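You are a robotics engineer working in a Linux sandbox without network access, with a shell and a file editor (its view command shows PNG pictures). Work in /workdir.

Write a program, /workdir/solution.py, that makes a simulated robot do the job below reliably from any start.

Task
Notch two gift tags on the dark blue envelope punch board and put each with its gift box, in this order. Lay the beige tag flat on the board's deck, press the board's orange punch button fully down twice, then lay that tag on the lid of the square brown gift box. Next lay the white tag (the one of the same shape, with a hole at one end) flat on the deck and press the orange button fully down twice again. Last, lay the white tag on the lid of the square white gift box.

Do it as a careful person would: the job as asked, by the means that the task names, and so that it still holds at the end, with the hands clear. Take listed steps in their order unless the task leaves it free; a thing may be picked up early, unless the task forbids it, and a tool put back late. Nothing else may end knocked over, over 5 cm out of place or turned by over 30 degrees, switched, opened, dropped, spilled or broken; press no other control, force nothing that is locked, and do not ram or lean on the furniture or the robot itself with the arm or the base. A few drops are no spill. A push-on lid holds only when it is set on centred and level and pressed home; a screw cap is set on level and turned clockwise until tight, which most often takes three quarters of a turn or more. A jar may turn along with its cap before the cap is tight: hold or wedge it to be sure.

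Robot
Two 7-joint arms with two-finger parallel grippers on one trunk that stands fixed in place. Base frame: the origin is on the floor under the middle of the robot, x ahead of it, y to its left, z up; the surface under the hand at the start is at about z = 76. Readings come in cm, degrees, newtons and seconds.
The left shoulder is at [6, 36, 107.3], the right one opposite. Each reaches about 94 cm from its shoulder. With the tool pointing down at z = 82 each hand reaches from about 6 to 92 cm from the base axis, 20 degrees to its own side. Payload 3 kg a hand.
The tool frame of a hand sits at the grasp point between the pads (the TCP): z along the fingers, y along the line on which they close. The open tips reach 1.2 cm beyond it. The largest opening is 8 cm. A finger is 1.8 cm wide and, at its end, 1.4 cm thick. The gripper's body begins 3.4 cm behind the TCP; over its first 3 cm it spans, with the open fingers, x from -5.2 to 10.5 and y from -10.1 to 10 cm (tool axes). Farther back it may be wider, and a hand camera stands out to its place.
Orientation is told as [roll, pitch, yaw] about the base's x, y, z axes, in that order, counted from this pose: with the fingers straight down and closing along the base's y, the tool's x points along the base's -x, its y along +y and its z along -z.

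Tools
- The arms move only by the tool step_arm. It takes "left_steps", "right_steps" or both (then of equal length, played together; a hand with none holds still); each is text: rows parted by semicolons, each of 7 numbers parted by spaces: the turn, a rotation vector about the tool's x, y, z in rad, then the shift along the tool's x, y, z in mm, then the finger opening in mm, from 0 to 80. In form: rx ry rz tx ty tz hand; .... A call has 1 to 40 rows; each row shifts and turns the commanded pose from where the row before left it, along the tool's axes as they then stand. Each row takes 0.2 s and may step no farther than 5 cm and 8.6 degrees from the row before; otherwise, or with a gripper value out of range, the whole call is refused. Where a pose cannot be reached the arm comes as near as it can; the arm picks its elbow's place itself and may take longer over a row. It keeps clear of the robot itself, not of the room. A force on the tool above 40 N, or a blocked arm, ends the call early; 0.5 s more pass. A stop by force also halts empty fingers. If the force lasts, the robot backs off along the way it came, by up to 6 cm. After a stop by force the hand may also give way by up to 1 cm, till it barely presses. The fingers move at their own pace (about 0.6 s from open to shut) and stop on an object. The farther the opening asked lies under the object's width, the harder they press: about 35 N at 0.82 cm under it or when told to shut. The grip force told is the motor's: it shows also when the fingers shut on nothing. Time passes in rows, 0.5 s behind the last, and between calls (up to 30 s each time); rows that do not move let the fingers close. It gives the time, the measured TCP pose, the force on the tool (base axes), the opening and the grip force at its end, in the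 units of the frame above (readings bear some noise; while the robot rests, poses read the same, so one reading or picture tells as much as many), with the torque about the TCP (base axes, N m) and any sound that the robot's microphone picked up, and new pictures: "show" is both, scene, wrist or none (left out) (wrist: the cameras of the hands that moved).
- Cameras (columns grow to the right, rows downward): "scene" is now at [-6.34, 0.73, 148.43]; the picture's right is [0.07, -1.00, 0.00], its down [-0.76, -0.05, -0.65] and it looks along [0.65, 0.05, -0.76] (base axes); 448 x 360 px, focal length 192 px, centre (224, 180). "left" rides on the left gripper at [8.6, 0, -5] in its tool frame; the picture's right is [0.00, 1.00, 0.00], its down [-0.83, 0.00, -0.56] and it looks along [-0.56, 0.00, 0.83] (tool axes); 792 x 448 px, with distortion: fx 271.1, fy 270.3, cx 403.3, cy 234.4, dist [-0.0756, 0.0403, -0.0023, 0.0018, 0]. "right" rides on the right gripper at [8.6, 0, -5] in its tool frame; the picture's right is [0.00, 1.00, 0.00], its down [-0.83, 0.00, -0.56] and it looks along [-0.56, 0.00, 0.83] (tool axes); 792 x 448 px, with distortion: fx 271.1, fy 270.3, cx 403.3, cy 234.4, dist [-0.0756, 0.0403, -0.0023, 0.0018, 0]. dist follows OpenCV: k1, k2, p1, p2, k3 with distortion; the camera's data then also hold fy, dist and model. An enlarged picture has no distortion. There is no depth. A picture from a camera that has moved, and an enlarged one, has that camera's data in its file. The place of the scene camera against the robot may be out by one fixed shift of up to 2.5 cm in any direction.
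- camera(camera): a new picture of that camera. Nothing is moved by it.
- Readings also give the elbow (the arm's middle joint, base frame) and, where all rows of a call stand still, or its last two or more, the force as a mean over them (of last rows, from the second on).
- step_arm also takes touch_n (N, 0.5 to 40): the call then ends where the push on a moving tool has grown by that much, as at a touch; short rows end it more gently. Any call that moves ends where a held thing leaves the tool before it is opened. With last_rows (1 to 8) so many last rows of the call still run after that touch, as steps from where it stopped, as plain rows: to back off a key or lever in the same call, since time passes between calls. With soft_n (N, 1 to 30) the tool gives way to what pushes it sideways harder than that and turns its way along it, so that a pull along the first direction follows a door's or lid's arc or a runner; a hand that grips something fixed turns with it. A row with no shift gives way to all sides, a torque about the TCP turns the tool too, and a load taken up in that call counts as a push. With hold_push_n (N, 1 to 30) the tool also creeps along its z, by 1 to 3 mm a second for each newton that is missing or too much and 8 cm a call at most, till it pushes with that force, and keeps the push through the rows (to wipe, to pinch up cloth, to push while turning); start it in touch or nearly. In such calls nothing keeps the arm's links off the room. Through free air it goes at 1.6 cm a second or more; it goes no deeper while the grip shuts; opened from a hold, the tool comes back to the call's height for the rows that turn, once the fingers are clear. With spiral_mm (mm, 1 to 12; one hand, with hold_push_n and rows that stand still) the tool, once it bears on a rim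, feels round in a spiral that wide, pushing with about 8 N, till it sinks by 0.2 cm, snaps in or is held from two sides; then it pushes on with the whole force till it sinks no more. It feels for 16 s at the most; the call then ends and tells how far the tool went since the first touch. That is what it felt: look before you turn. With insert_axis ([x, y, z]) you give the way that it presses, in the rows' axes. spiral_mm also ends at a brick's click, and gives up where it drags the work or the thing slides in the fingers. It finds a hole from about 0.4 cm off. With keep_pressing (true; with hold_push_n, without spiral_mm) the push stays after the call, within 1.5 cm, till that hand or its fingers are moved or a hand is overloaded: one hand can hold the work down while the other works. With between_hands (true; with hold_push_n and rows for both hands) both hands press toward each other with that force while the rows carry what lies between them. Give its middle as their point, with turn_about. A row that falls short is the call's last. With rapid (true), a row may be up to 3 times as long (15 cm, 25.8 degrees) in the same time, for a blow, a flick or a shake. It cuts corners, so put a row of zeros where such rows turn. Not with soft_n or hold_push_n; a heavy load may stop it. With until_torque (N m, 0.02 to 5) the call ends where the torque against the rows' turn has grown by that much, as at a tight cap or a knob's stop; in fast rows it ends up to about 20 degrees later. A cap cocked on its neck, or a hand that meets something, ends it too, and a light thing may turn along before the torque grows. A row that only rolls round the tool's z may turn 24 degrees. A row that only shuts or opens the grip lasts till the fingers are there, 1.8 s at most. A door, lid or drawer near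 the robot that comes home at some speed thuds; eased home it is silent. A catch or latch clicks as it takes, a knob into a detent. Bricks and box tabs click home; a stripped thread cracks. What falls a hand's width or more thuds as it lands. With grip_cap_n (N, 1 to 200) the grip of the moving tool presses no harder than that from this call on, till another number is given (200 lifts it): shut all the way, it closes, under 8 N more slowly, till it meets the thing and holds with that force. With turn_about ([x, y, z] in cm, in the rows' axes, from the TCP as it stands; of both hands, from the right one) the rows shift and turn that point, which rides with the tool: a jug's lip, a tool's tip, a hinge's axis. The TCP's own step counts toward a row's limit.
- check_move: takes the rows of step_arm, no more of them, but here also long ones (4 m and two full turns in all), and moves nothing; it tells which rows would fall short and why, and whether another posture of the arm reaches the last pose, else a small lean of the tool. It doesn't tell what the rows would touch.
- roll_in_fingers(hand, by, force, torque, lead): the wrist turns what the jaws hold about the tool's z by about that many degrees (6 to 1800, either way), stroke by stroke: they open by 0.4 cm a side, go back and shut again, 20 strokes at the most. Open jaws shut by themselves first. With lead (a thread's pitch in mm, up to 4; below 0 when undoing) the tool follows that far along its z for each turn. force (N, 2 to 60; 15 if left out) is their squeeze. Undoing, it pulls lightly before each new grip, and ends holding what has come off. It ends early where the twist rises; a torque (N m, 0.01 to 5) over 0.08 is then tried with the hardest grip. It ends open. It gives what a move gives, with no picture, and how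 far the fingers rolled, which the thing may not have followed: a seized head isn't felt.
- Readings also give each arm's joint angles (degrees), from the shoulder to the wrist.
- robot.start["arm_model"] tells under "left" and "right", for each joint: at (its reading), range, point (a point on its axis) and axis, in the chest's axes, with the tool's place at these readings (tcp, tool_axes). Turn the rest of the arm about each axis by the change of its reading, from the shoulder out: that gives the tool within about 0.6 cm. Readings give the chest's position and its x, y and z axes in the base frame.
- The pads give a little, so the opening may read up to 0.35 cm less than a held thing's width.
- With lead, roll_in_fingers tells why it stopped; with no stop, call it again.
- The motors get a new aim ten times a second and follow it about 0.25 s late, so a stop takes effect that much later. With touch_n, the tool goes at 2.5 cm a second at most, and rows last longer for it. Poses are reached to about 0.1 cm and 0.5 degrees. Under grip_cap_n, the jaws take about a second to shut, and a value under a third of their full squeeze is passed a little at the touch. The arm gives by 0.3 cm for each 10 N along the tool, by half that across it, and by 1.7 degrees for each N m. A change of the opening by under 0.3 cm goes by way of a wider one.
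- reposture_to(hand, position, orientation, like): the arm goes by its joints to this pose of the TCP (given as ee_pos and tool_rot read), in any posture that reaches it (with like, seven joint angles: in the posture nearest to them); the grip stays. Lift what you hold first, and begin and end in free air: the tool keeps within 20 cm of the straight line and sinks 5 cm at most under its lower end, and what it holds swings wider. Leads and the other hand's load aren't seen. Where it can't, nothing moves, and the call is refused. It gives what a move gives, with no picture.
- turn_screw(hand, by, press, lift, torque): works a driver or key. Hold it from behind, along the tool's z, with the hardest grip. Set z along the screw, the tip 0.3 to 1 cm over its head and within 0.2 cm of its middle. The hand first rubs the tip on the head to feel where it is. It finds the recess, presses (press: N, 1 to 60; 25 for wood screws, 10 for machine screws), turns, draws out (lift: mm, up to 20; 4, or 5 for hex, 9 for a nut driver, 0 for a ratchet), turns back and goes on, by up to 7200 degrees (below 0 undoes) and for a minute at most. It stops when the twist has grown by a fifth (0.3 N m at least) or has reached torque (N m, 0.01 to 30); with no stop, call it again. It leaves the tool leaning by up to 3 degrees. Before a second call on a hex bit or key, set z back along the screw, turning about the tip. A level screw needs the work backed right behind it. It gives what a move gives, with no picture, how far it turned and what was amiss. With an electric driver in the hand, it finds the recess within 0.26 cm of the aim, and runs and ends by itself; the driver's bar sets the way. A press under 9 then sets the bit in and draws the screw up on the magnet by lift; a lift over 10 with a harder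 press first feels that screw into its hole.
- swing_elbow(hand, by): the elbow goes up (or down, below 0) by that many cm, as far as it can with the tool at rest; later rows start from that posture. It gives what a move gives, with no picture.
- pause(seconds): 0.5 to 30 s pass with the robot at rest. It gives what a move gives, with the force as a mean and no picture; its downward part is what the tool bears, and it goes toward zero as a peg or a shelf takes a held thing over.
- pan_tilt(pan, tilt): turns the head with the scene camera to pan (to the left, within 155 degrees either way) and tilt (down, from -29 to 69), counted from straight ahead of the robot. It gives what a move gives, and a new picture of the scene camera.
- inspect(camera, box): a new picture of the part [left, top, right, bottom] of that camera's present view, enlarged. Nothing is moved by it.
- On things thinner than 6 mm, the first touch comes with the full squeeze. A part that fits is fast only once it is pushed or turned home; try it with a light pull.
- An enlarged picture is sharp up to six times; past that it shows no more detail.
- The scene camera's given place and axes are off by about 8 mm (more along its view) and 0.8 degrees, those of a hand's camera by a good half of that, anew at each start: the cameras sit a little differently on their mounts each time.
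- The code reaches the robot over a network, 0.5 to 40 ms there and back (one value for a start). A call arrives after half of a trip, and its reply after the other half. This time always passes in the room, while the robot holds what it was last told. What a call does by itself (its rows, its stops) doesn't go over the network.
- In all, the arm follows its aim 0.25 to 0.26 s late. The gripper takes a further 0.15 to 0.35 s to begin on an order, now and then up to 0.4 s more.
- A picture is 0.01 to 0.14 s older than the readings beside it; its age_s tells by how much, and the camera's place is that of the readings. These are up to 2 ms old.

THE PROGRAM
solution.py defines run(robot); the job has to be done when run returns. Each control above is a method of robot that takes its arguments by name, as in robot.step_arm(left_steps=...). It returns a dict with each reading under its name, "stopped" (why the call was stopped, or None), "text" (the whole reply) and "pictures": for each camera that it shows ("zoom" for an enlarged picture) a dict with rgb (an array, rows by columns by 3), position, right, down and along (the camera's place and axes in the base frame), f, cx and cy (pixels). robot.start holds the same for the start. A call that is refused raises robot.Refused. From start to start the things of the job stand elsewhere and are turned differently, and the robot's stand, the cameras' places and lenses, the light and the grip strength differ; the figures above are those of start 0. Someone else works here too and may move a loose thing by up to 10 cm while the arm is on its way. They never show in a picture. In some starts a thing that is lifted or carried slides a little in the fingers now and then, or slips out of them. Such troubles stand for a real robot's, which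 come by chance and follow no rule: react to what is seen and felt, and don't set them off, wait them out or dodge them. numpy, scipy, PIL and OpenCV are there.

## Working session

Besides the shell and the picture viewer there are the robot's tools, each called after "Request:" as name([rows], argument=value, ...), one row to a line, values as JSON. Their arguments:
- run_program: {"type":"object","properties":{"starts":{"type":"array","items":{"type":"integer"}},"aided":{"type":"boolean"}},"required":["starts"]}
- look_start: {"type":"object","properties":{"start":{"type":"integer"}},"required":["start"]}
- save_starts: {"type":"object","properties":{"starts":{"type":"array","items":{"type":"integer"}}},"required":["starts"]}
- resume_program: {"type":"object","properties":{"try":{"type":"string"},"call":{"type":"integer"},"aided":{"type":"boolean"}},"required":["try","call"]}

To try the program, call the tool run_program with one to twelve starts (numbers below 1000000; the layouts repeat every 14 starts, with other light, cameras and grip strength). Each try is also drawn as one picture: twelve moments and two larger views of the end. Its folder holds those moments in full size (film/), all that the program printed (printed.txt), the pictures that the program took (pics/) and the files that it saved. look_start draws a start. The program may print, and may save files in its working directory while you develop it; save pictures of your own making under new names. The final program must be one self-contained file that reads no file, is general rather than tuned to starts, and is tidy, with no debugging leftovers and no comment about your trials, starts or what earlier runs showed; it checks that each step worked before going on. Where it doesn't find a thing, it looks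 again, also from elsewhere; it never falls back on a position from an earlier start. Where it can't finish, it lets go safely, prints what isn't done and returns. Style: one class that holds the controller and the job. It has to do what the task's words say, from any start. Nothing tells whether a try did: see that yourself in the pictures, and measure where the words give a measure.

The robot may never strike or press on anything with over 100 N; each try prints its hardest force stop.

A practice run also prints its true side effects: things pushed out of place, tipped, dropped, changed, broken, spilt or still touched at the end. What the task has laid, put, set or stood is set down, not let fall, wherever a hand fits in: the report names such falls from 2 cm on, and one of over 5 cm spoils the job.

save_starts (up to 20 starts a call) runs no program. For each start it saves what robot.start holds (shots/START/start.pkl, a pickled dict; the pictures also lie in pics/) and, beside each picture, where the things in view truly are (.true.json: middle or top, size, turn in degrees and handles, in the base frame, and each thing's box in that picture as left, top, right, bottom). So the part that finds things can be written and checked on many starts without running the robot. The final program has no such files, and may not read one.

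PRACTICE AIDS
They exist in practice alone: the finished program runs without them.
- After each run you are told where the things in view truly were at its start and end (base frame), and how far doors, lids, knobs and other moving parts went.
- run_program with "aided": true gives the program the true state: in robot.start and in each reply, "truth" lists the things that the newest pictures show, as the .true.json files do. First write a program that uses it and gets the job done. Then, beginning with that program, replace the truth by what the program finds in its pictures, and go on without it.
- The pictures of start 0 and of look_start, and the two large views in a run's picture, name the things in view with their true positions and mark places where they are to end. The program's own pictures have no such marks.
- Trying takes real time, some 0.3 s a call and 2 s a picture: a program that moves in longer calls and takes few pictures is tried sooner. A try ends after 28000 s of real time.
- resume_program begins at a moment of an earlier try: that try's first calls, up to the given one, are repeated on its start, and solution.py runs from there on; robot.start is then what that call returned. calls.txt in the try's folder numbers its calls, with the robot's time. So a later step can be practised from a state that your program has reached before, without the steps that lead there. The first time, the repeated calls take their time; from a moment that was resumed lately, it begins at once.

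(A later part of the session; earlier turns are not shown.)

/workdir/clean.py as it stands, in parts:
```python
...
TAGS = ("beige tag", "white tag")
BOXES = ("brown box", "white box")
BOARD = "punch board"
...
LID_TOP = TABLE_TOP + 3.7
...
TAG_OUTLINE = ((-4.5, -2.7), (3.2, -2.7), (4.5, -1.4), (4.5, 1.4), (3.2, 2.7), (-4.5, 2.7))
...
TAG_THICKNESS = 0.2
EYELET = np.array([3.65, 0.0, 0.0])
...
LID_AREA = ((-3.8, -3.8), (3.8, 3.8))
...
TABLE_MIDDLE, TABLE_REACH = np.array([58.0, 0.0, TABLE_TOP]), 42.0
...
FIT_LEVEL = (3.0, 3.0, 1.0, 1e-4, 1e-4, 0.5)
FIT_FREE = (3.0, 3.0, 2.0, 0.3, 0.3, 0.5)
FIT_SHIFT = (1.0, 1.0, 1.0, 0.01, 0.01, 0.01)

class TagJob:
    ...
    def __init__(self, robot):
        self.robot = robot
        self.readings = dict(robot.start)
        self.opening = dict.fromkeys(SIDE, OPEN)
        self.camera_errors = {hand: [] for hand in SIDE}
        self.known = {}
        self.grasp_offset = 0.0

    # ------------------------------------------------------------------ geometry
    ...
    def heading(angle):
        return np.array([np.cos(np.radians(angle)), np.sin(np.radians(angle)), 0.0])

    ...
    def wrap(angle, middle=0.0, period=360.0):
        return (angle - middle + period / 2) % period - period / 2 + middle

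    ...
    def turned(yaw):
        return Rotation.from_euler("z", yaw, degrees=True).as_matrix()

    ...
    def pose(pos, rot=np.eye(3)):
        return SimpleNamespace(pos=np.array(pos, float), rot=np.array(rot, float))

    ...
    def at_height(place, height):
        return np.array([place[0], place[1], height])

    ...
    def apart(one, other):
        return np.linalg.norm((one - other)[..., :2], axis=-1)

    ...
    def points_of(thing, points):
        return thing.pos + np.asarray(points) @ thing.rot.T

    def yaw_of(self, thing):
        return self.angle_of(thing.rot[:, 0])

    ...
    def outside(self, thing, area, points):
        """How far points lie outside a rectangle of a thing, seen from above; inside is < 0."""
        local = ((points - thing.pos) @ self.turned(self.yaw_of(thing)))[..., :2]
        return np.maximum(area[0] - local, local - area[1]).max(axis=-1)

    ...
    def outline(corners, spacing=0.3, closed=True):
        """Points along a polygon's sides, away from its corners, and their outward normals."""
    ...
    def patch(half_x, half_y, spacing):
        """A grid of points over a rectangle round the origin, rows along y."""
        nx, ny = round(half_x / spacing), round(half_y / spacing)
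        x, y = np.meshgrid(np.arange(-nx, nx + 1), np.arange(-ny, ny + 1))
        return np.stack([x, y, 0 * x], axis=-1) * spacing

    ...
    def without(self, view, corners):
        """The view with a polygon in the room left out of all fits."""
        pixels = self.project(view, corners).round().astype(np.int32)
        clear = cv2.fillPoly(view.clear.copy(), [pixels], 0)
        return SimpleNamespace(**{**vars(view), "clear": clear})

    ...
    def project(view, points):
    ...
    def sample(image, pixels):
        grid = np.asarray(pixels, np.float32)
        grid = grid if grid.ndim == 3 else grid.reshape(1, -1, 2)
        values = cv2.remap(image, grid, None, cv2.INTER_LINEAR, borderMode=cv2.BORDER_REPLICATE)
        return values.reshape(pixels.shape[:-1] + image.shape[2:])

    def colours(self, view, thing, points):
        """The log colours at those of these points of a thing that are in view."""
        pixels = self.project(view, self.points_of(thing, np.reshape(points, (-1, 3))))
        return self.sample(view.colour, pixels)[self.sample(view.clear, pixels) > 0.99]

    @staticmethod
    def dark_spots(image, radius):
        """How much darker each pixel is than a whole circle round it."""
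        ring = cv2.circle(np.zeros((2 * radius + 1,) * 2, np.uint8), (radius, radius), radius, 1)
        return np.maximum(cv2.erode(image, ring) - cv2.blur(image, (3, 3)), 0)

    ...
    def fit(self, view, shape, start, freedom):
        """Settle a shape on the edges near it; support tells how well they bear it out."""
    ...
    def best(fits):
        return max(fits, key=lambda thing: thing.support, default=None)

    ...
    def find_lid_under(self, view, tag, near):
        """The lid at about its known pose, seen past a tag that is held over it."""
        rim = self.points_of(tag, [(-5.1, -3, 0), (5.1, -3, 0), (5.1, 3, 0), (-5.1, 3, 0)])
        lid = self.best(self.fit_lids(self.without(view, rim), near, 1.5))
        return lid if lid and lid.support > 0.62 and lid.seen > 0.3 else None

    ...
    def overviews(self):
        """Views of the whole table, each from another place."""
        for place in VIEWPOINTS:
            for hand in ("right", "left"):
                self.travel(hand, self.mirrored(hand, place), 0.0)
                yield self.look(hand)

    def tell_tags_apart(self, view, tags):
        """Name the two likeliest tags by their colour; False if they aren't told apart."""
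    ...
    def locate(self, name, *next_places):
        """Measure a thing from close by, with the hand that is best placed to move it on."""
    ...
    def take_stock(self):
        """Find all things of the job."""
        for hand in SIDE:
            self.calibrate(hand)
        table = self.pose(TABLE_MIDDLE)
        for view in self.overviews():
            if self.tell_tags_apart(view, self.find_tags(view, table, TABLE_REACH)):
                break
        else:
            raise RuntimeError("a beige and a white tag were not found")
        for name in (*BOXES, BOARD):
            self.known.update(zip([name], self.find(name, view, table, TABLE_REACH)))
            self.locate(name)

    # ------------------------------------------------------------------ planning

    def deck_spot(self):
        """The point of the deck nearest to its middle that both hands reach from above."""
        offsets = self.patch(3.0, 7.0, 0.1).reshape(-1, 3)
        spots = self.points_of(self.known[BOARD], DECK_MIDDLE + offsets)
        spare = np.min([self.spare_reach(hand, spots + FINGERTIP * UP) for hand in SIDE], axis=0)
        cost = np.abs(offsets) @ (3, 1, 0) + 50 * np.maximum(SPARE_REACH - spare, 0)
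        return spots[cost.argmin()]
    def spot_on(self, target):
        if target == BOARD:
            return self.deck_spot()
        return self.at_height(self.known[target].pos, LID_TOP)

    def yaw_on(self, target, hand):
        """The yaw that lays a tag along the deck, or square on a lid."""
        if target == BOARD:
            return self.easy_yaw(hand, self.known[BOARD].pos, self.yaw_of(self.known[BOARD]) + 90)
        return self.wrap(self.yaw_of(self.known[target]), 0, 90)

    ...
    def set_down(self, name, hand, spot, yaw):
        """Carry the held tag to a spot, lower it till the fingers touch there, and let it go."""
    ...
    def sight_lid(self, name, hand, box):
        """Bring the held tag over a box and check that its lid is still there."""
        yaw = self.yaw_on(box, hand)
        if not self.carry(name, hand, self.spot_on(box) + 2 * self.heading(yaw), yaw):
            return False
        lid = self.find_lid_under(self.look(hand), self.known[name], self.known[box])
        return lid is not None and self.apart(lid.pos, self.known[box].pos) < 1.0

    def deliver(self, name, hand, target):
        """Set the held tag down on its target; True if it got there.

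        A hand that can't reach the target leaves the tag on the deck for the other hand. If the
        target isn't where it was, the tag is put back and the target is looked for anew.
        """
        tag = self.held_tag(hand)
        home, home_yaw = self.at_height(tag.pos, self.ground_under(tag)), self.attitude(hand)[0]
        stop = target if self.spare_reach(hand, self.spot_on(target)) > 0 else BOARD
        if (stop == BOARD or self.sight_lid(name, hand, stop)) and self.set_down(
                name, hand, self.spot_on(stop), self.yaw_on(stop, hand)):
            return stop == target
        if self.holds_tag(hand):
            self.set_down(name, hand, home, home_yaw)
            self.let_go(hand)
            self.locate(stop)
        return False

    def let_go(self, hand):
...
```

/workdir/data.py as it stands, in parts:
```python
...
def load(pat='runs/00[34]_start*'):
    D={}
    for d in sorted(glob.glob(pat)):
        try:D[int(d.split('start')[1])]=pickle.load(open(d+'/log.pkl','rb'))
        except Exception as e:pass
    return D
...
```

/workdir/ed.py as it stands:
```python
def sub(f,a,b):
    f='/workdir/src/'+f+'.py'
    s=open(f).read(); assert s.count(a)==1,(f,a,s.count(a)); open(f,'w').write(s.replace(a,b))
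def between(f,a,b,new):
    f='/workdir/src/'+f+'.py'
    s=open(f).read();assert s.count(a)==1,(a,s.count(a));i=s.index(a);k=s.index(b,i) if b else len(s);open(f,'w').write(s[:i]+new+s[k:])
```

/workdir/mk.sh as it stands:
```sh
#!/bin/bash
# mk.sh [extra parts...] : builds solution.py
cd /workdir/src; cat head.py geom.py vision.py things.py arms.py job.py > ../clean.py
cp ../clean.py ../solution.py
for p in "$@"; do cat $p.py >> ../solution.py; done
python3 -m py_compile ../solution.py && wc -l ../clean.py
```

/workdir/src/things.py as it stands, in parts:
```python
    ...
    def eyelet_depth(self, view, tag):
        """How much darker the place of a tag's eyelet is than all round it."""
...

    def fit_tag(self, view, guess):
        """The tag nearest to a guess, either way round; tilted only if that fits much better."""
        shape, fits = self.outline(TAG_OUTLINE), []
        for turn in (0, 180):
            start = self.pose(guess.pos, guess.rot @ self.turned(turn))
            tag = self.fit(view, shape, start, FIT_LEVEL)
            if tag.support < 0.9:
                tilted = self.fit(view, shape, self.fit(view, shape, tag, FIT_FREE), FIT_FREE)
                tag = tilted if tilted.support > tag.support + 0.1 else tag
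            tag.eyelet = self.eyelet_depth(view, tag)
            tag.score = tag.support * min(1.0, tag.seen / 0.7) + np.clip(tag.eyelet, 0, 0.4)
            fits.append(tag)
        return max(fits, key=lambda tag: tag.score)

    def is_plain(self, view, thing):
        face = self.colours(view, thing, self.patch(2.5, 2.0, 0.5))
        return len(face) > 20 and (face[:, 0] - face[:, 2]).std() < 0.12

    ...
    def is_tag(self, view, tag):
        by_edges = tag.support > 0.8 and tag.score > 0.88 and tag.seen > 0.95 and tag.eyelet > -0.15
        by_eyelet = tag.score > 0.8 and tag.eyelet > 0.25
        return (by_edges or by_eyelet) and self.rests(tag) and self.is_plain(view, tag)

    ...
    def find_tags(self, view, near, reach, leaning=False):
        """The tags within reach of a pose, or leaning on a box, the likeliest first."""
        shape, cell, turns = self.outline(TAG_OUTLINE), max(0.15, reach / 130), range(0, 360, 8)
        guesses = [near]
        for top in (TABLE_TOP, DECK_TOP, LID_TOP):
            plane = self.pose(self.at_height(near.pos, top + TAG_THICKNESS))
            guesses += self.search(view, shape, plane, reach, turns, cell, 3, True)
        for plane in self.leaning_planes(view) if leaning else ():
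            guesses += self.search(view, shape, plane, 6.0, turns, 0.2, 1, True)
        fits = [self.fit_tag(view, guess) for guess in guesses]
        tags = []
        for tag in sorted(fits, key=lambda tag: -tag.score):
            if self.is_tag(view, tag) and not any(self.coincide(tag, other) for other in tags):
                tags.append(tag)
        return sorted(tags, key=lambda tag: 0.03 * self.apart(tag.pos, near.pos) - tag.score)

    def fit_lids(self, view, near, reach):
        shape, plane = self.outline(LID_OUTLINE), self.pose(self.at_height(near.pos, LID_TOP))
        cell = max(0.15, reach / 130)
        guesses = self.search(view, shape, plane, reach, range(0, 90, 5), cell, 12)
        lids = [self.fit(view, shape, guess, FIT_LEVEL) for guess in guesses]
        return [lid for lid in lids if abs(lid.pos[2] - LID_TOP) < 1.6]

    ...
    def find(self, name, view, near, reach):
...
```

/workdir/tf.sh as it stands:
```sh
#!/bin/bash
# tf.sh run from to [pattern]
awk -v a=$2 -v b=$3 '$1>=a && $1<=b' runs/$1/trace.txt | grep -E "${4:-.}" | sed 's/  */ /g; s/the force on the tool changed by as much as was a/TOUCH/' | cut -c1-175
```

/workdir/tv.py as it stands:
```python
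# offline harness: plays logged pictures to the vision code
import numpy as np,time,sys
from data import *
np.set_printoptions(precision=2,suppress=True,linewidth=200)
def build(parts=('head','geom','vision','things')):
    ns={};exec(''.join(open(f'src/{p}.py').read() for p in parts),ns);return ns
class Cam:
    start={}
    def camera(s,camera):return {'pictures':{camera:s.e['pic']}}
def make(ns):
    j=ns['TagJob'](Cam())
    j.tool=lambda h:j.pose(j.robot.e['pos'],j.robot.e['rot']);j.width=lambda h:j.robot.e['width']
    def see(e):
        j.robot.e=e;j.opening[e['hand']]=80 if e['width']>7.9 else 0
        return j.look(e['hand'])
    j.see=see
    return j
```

View /workdir/v/a.png

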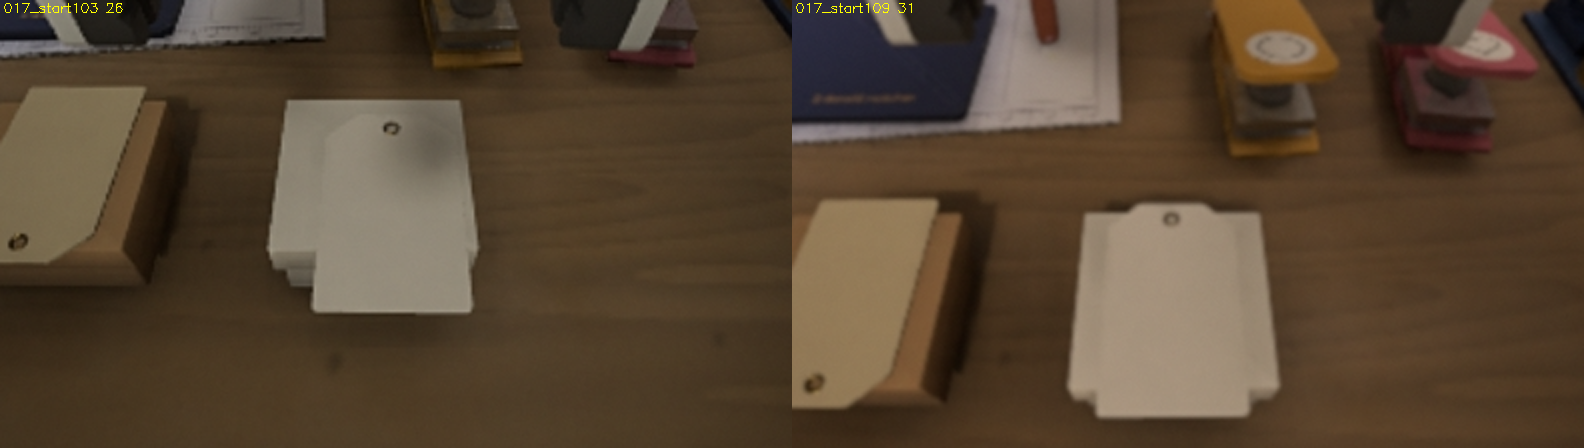

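```bash
cd /workdir && ls runs/017_start102; grep -h -i "40 N" runs/017_start1{02,11}/calls.txt | cut -c1-420 | head -3; cat > mklid.py <<'EOF'
import pickle,glob,numpy as np
out=[]
for f in sorted(glob.glob('runs/01[0-9]*/log.pkl')):
    run=f.split('/')[1]
    L=pickle.load(open(f,'rb'));n=0
    for i,e in enumerate(L):
        if 'white box' not in e.get('known',{}) or 'punch board' not in e['known'] or e['width']<6.3 or run=='015_start7': continue
        box=e['known']['white box']
        if np.linalg.norm(e['pos'][:2]-box.pos[:2])>15 or e['pos'][2]>99: continue
        on=[t for t in e['truth'] if t['name']=='chipboard tag' and np.linalg.norm(np.subtract(t['centre'][:2],box.pos[:2]))<4 and t['centre'][2]>79.5]
        if not on:
            n+=1
            if n>2: continue
        out.append(dict(e,run=run,i=i,on=on))
pickle.dump(out,open('lid.pkl','wb'));print(len(out),sum(bool(e['on']) for e in out))
EOF
python3 mklid.py
cat > /tmp/e.py <<'EOF'
import sys; sys.path.insert(0,'/workdir')
from ed import *
sub('head','''FIT_SHIFT =''','''FIT_TIGHT = (0.05, 0.05, 0.1, 1e-4, 1e-4, 0.02)
FIT_SHIFT =''')
sub('vision','''    def dark_spots(image, radius):
        """How much darker each pixel is than a whole circle round it."""''','''    def dark_spots(image, radius, size=3):
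        """How much darker the spot of this size at each pixel is than a whole circle round it."""''')
sub('vision','cv2.blur(image, (3, 3))','cv2.blur(image, (size, size))')
between('things','    def fit_tag(self, view, guess):','    def is_plain(','''    def fit_white_on_white(self, view):
        """A tag on the white lid, where only its eyelet and what juts out show; one or none."""
        lid = self.known["white box"]
        grid = self.at_height(lid.pos, LID_TOP + TAG_THICKNESS) + self.patch(7.5, 7.5, 0.1)
        pixels = self.project(view, grid)
        spots = self.dark_spots(self.sample(view.colour, pixels).mean(axis=2), 7, 7)
        eyelet = grid.reshape(-1, 3)[(spots * self.sample(view.clear, pixels)).argmax()]
        (points, normals), fits = self.outline(TAG_OUTLINE), []
        for rot in map(self.turned, range(0, 360, 4)):
            guess = self.pose(eyelet - rot @ EYELET, rot)
            juts = self.outside(lid, LID_AREA, self.points_of(guess, points)) > 0.25
            if self.outside(lid, LID_AREA, guess.pos) < 0:
                fits.append(self.fit(view, (points[juts], normals[juts]), guess, FIT_TIGHT))
        tag = self.best(fit for fit in fits if fit.seen > 0.5)
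        return [tag] if tag and self.eyelet_depth(view, tag) > 0.25 else []

    def fit_tag(self, view, guess):
        """The tag nearest to a guess, either way round; tilted only if that fits much better."""
        shape, fits = self.outline(TAG_OUTLINE), []
        for turn in (0, 180):
            start = self.pose(guess.pos, guess.rot @ self.turned(turn))
            tag = self.fit(view, shape, start, FIT_LEVEL)
            if tag.support < 0.9:
                tilted = self.fit(view, shape, self.fit(view, shape, tag, FIT_FREE), FIT_FREE)
                tag = tilted if tilted.support > tag.support + 0.1 else tag
            fits.append(tag)
        if np.linalg.norm(guess.pos - self.known["white box"].pos) < 4.0:
            fits += self.fit_white_on_white(view)
        for tag in fits:
            tag.eyelet = self.eyelet_depth(view, tag)
            tag.score = tag.support * min(1.0, tag.seen / 0.7) + np.clip(tag.eyelet, 0, 0.4)
        return max(fits, key=lambda tag: tag.score)

''')
sub('things','''        guesses = [near]
''','''        guesses = [near, self.known["white box"]]
''')
between('job','        table = self.pose(TABLE_MIDDLE)\n','    # ------------------------------------------------------------------ planning','''        table, view = self.pose(TABLE_MIDDLE), next(self.overviews())
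        for name in (*BOXES, BOARD):
            self.known.update(zip([name], self.find(name, view, table, TABLE_REACH)))
            self.locate(name)
        if not any(self.tell_tags_apart(view, self.find_tags(view, table, TABLE_REACH))
                   for view in self.overviews()):
            raise RuntimeError("a beige and a white tag were not found")

''')
EOF
python3 /tmp/e.py; cat > t25.py <<'EOF'
from tv import *
ns=build();j=make(ns);globals().update({k:v for k,v in ns.items() if k.isupper()})
R=[];fp=0
for e in pickle.load(open('lid.pkl','rb')):
    j.camera_errors={h:[e["cal"].get(h,np.zeros(3))]*9 for h in ("left","right")};j.known=e['known'];v=j.see(e)
    t0=time.time();f=j.fit_white_on_white(v);dt=time.time()-t0
    if not e['on']:
        if f: print('FALSE',e['run'],e['i'],f[0].pos,f[0].support,j.eyelet_depth(v,f[0]))
        continue
    T=e['on'][0]
    if not f: print('miss',e['run'],e['i'],e['pos'],T);continue
    t=f[0];r=(*(t.pos-T['centre']),j.wrap(j.yaw_of(t)-T['yaw']),t.support,t.seen,j.eyelet_depth(v,t));R.append(r)
    if r[4]<0.65 or r[6]<0.33 or abs(r[3])>3: print(e['run'],e['i'],np.array(r))
R=np.array(R);print(len(R),'mean',R.mean(0),'\nmin',R.min(0),'\nmax',R.max(0),dt)
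EOF
python3 t25.py
```

```text
calls.txt
film
film.png
log.pkl
pics
printed.txt
solution.py
trace.txt
100 63
FALSE 010_start0 6 [ 53.   -23.42  79.83] 0.32277351497372675 0.6619048
FALSE 010_start0 7 [ 53.57 -23.38  79.93] 0.3113017869751014 0.38994312
miss 010_start4 82 [ 49.79 -26.86  94.18] {'name': 'chipboard tag', 'centre': [49.8, -27.1, 79.8], 'size': [9.0, 5.4, 0.2], 'yaw': 0.0, 'tilt': 0, 'foot_top_z': [79.7, 79.9]}
miss 010_start4 83 [ 49.78 -27.14  93.7 ] {'name': 'chipboard tag', 'centre': [49.8, -27.1, 79.8], 'size': [9.0, 5.4, 0.2], 'yaw': 0.0, 'tilt': 0, 'foot_top_z': [79.7, 79.9]}
010_start4 84 [-0.1  -0.03  0.12  0.26  0.68  1.    0.26]
FALSE 012_start0 6 [ 53.26 -23.28  79.93] 0.28682218373166257 0.51059055
miss 012_start0 10 [ 54.89 -26.82  94.01] {'name': 'chipboard tag', 'centre': [54.8, -26.9, 79.8], 'size': [9.0, 5.4, 0.2], 'yaw': 0.0, 'tilt': 0, 'foot_top_z': [79.7, 79.9]}
miss 012_start0 11 [ 54.78 -26.96  93.75] {'name': 'chipboard tag', 'centre': [54.8, -26.9, 79.8], 'size': [9.0, 5.4, 0.2], 'yaw': 0.0, 'tilt': 0, 'foot_top_z': [79.7, 79.9]}
miss 012_start0 18 [ 54.91 -26.87  93.85] {'name': 'chipboard tag', 'centre': [54.8, -26.9, 79.8], 'size': [9.0, 5.4, 0.2], 'yaw': 0.0, 'tilt': 0, 'foot_top_z': [79.7, 79.9]}
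miss 012_start0 19 [ 54.76 -26.9   93.76] {'name': 'chipboard tag', 'centre': [54.8, -26.9, 79.8], 'size': [9.0, 5.4, 0.2], 'yaw': 0.0, 'tilt': 0, 'foot_top_z': [79.7, 79.9]}
012_start0 20 [-0.14 -0.03  0.11 -0.41  0.81  1.    0.32]
miss 013_start0 37 [ 54.84 -27.06  93.91] {'name': 'chipboard tag', 'centre': [54.8, -27.0, 79.8], 'size': [9.0, 5.4, 0.2], 'yaw': 0.0, 'tilt': 0, 'foot_top_z': [79.7, 79.9]}
015_start1 26 [-0.2  -0.07  0.16 -0.53  0.82  1.    0.33]
015_start6 21 [-0.28  0.2   0.12  0.34  0.82  1.    0.27]
015_start6 22 [-0.29  0.4   0.13  0.22  0.8   1.    0.3 ]
016_start11 27 [-0.25 -0.01  0.14  0.29  0.72  1.    0.32]
017_start103 26 [-0.11 -0.01  0.06 -0.11  0.89  1.    0.3 ]
miss 017_start109 31 [ 59.66 -27.07  93.91] {'name': 'chipboard tag', 'centre': [59.7, -27.0, 79.8], 'size': [9.0, 5.4, 0.2], 'yaw': 0.0, 'tilt': 0, 'foot_top_z': [79.7, 79.9]}
55 mean [-0.08  0.04  0.09  0.08  0.89  1.    0.49] 
min [-0.29 -0.21  0.02 -2.48  0.68  1.    0.26] 
max [0.09 0.45 0.18 0.87 0.95 1.   0.73] 0.8221335411071777
```

```bash
cd /workdir && cat > t26.py <<'EOF'
from tv import *
ns=build();j=make(ns);globals().update({k:v for k,v in ns.items() if k.isupper()})
ims=[];on=[];off=[]
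c=np.array([j.heading(a) for a in range(0,360,30)])
for e in pickle.load(open('lid.pkl','rb')):
    j.camera_errors={h:[e["cal"].get(h,np.zeros(3))]*9 for h in ("left","right")};j.known=e['known'];v=j.see(e)
    lid=j.known['white box']
    grid = j.at_height(lid.pos, LID_TOP + TAG_THICKNESS) + j.patch(7.5, 7.5, 0.1);px=j.project(v,grid)
    flat=j.sample(v.colour,px).mean(axis=2);sp=j.dark_spots(flat,7,7)*j.sample(v.clear,px)
    p=j.pose(grid.reshape(-1,3)[sp.argmax()])
    rings=[j.colours(v,p,r*c).mean(axis=1) for r in (.1,.2,.3,.4,.55,.65)]
    if min(map(len,rings))<12: continue
    row=(sp.max(),rings[5].min()-rings[1].mean(),np.sort(rings[4])[1]-rings[1].mean(),*[np.median(rings[5])-r.mean() for r in rings[:5]])
    (on if e['on'] else off).append(row)
    if e['on'] and row[1]<0.25: print(e['run'],e['i'],np.array(row),(p.pos-j.points_of(j.pose(e['on'][0]['centre'],j.turned(e['on'][0]['yaw'])),EYELET)))
print('on min',np.min(on,0));print('off',np.sort(off,axis=0)[-6:])
EOF
python3 t26.py
```

```text
010_start4 82 [0.12 0.17 0.1  0.16 0.22 0.22 0.15 0.04] [-0.09  0.07  0.1 ]
010_start4 83 [0.13 0.14 0.09 0.08 0.17 0.22 0.16 0.03] [-0.09  0.07  0.1 ]
012_start0 10 [0.14 0.17 0.13 0.14 0.23 0.23 0.14 0.03] [-0.12 -0.14  0.1 ]
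012_start0 11 [0.13 0.2  0.2  0.14 0.25 0.25 0.14 0.02] [-0.02 -0.04  0.1 ]
012_start0 18 [0.12 0.14 0.12 0.11 0.2  0.22 0.14 0.03] [-0.22 -0.04  0.1 ]
012_start0 19 [0.15 0.21 0.21 0.13 0.24 0.25 0.13 0.01] [-0.02 -0.04  0.1 ]
013_start0 37 [0.15 0.23 0.25 0.14 0.28 0.29 0.15 0.02] [-0.04 -0.01  0.1 ]
017_start109 31 [0.1  0.19 0.23 0.29 0.31 0.25 0.14 0.03] [-0.16  0.07  0.1 ]
on min [ 0.1   0.14  0.09  0.08  0.17  0.22  0.09 -0.  ]
off [[0.12 0.02 0.02 0.21 0.19 0.16 0.13 0.05]
 [0.12 0.02 0.04 0.21 0.19 0.17 0.13 0.05]
 [0.13 0.05 0.06 0.21 0.2  0.18 0.14 0.06]
 [0.3  0.43 0.35 0.51 0.47 0.36 0.18 0.06]
 [0.35 0.49 0.44 0.55 0.52 0.4  0.21 0.06]
 [0.46 0.66 0.61 0.72 0.66 0.43 0.22 0.06]]
```

```bash
cd /workdir && cat > /tmp/e.py <<'EOF'
import sys; sys.path.insert(0,'/workdir')
from ed import *
between('things','    def fit_white_on_white(self, view):','    def fit_tag(self, view','''    def on_white_lid(self, tag):
        lid = self.known["white box"]
        return abs(tag.pos[2] - LID_TOP) < 1.0 and self.outside(lid, LID_AREA, tag.pos) < 0

    def fits_on_white_lid(self, view):
        """Fits for a tag on the white lid, where only its eyelet and what juts out can be seen."""
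        lid, (points, normals) = self.known["white box"], self.outline(TAG_OUTLINE)
        grid = self.at_height(lid.pos, LID_TOP + TAG_THICKNESS) + self.patch(7.5, 7.5, 0.1)
        pixels = self.project(view, grid)
        brightness = self.sample(view.colour, pixels).mean(axis=2)
        spots = self.dark_spots(brightness, 7, 7) * self.sample(view.clear, pixels)
        eyelet = grid.reshape(-1, 3)[spots.argmax()]
        for rot in map(self.turned, range(0, 360, 4)):
            guess = self.pose(eyelet - rot @ EYELET, rot)
            juts = self.outside(lid, LID_AREA, self.points_of(guess, points)) > 0.25
            if spots.max() > 0.05 and self.on_white_lid(guess):
                yield self.fit(view, (points[juts], normals[juts]), guess, FIT_TIGHT)

''')
sub('things','''        if np.linalg.norm(guess.pos - self.known["white box"].pos) < 4.0:
            fits += self.fit_white_on_white(view)
''','''        if self.on_white_lid(guess):
            fits += self.fits_on_white_lid(view)
''')
sub('things','''        by_eyelet = tag.score > 0.8 and tag.eyelet > 0.25
''','''        by_eyelet = tag.score > 0.8 and tag.eyelet > (0.08 if self.on_white_lid(tag) else 0.25)
''')
sub('things','''        guesses = [near, self.known["white box"]]
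''','''        guesses = [near, self.pose(self.spot_on("white box"))]
''')
EOF
python3 /tmp/e.py; cat > t25.py <<'EOF'
from tv import *
ns=build(('head','geom','vision','things','arms','job'));j=make(ns);globals().update({k:v for k,v in ns.items() if k.isupper()})
R=[];fp=0;D=pickle.load(open('lid.pkl','rb'))
for e in D[int(sys.argv[1])::2]:
    j.camera_errors={h:[e["cal"].get(h,np.zeros(3))]*9 for h in ("left","right")};j.known=e['known'];v=j.see(e)
    t0=time.time();f=j.find_tags(v,j.pose(j.spot_on('white box')+(-1,.5,0)),14);dt=time.time()-t0
    tags=[t for t in e['truth'] if t['name']=='chipboard tag']
    for t in f:
        if min(np.linalg.norm(t.pos-T['centre']) for T in tags)>1.2: print('FALSE',e['run'],e['i'],t.pos,t.support,t.eyelet)
    if not e['on']: continue
    T=e['on'][0];f=[t for t in f if j.on_white_lid(t)]
    if not f: print('miss',e['run'],e['i'],e['pos'],T['centre']);continue
    t=f[0];r=(*(t.pos-T['centre']),j.wrap(j.yaw_of(t)-T['yaw']),t.support,t.score,t.eyelet,dt);R.append(r)
R=np.array(R);print(len(R),'\nmin',R.min(0),'\nmax',R.max(0))
EOF
(OMP_NUM_THREADS=1 python3 t25.py 0 > a.txt & OMP_NUM_THREADS=1 python3 t25.py 1 > b.txt; wait); cat a.txt b.txt
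```

```text
31 
min [-0.28 -0.21 -0.07 -2.48  0.72  1.01  0.17  3.37] 
max [0.09 0.45 0.18 0.62 0.95 1.35 0.68 6.1 ]
32 
min [-0.29 -0.18 -0.08 -1.09  0.77  1.01  0.15  3.04] 
max [0.06 0.4  0.18 0.87 0.95 1.35 0.72 6.36]
```

```bash
cd /workdir && cat > t27.py <<'EOF'
from tv import *
import glob
ns=build(('head','geom','vision','things','arms','job'));j=make(ns);globals().update({k:v for k,v in ns.items() if k.isupper()})
R=[];W=[]
for f in sorted(glob.glob('runs/01[5-9]*/log.pkl')):
    for i,e in enumerate(pickle.load(open(f,'rb'))):
        if not 5<e['width']<5.8: continue
        j.camera_errors={h:[e["cal"].get(h,np.zeros(3))]*9 for h in ("left","right")};j.known=e['known'];v=j.see(e)
        box=min(BOXES,key=lambda b:j.apart(j.known[b].pos,e['pos']));tag=min((j.known[n] for n in TAGS),key=lambda t:np.linalg.norm(t.pos-e['pos']))
        rim = j.points_of(tag, [(-5.1, -3, 0), (5.1, -3, 0), (5.1, 3, 0), (-5.1, 3, 0)]);w=j.without(v,rim)
        lid=j.best(j.fit_lids(w,j.known[box],1.5))
        r=(lid.support,lid.seen,j.apart(lid.pos,j.known[box].pos)) if lid else (0,0,0);R.append(r)
        if r[0]<0.69: print(f[5:18],i,box,np.array(r))
        for d in ((3,0,0),(0,-3,0),(-2,2.5,0),(0,-9,0)):
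            near=j.pose(j.known[box].pos+d);lid=j.best(j.fit_lids(w,near,1.5))
            W.append(lid.support if lid and lid.seen>0.3 and j.apart(lid.pos,near.pos)<1 else 0)
R=np.array(R);print(len(R),R.min(0),R.max(0),'wrong',np.sort(W)[-8:])
EOF
python3 t27.py; ./tf.sh 016_start13 240 256 "LOOK|^.{7} +\. |=> " | cut -c1-150
```

```text
015_start2/lo 11 brown box [0.63 0.5  0.25]
015_start6/lo 11 brown box [0.67 0.48 0.13]
015_start7/lo 20 brown box [0.66 0.61 0.45]
016_start13/l 25 brown box [0.6  0.52 0.43]
017_start103/ 17 brown box [0.63 0.5  0.25]
017_start111/ 23 brown box [0.68 0.5  0.22]
47 [0.6  0.37 0.12] [0.86 0.67 1.25] wrong [0.52 0.53 0.53 0.54 0.54 0.54 0.56 0.56]
 240.8 . r 32 [73.1, 4.36, 78.46] [0.1, 0.2, 90.5] F [0.4, -1.2, 0.4] w 6.58 [ 13 53 -14 60 -54] {'touch_n': 3} TOUCH 
 242.4 . r 1 [73.09, 4.37, 78.46] [0.1, 0.2, 90.5] F [-0.4, 0.6, 0.1] w 5.26 [ 13 53 -14 60 -54] 
 242.4 => pick_up True
 244.5 . r 4 [73.05, 4.38, 81.68] [0.1, 0.2, 90.5] F [0.1, 0.2, 0.0] w 5.26 [ 14 55 -14 62 -54] 
 248.8 . r 19 [57.14, -9.13, 81.6] [0.0, 0.0, 0.6] F [0.1, -0.3, 0.1] w 5.26 [ -1 121 1 31 26] 
 248.8 LOOK 25 [([57.2, -9.1, 80.5], -180.0, 0), ([44.0, 18.2, 76.1], -90.0, 0)]
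 248.8 => sight_lid False
 251.7 . r 15 [56.17, 2.66, 81.83] [-0.1, 0.0, 45.8] F [0.8, 0.0, -0.6] w 0.02 [ 9 108 -9 37 -2] the held thing left the tool; the commanded pose 
 251.7 => set_down False
 253.2 . r 5 [56.01, 2.68, 88.04] [-0.1, -0.1, 45.7] F [0.6, -0.5, 0.3] w 0.02 [ 10 109 -7 43 -3] 
 255.1 . r 7 [55.08, -9.25, 93.68] [0.3, 0.2, 0.3] F [0.2, -1.0, 0.6] w 7.99 [ 2 124 0 44 28] 
 255.1 LOOK 26 [([54.9, 3.2, 76.1], -137.0, 0), ([44.0, 18.2, 76.1], -90.0, 0)]
 255.1 => find [<[54.95 -9.14 79.69] y0 t0 sup0.95 see1.00>]
 255.1 => deliver False
```

```bash
cd /workdir && cat > /tmp/e.py <<'EOF'
import sys; sys.path.insert(0,'/workdir')
from ed import *
sub('things','lid.support > 0.62 and lid.seen > 0.3','lid.support > 0.58 and lid.seen > 0.3')
sub('head','''        self.known = {}
''','''        self.known = {}
        self.unconfirmed = set(BOXES)
''')
sub('job','''        if (stop == BOARD or self.sight_lid(name, hand, stop)) and self.set_down(
                name, hand, self.spot_on(stop), self.yaw_on(stop, hand)):
            return stop == target
''','''        in_place = stop not in self.unconfirmed or self.sight_lid(name, hand, stop)
        if in_place and self.set_down(name, hand, self.spot_on(stop), self.yaw_on(stop, hand)):
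            return stop == target
''')
sub('job','''            self.locate(stop)
''','''            self.locate(stop)
            self.unconfirmed.discard(stop)
''')
EOF
python3 /tmp/e.py; ./mk.sh debug debug_run; awk 'length>100 {print FILENAME":"FNR": "length}' clean.py
```

```text
1102 ../clean.py
```

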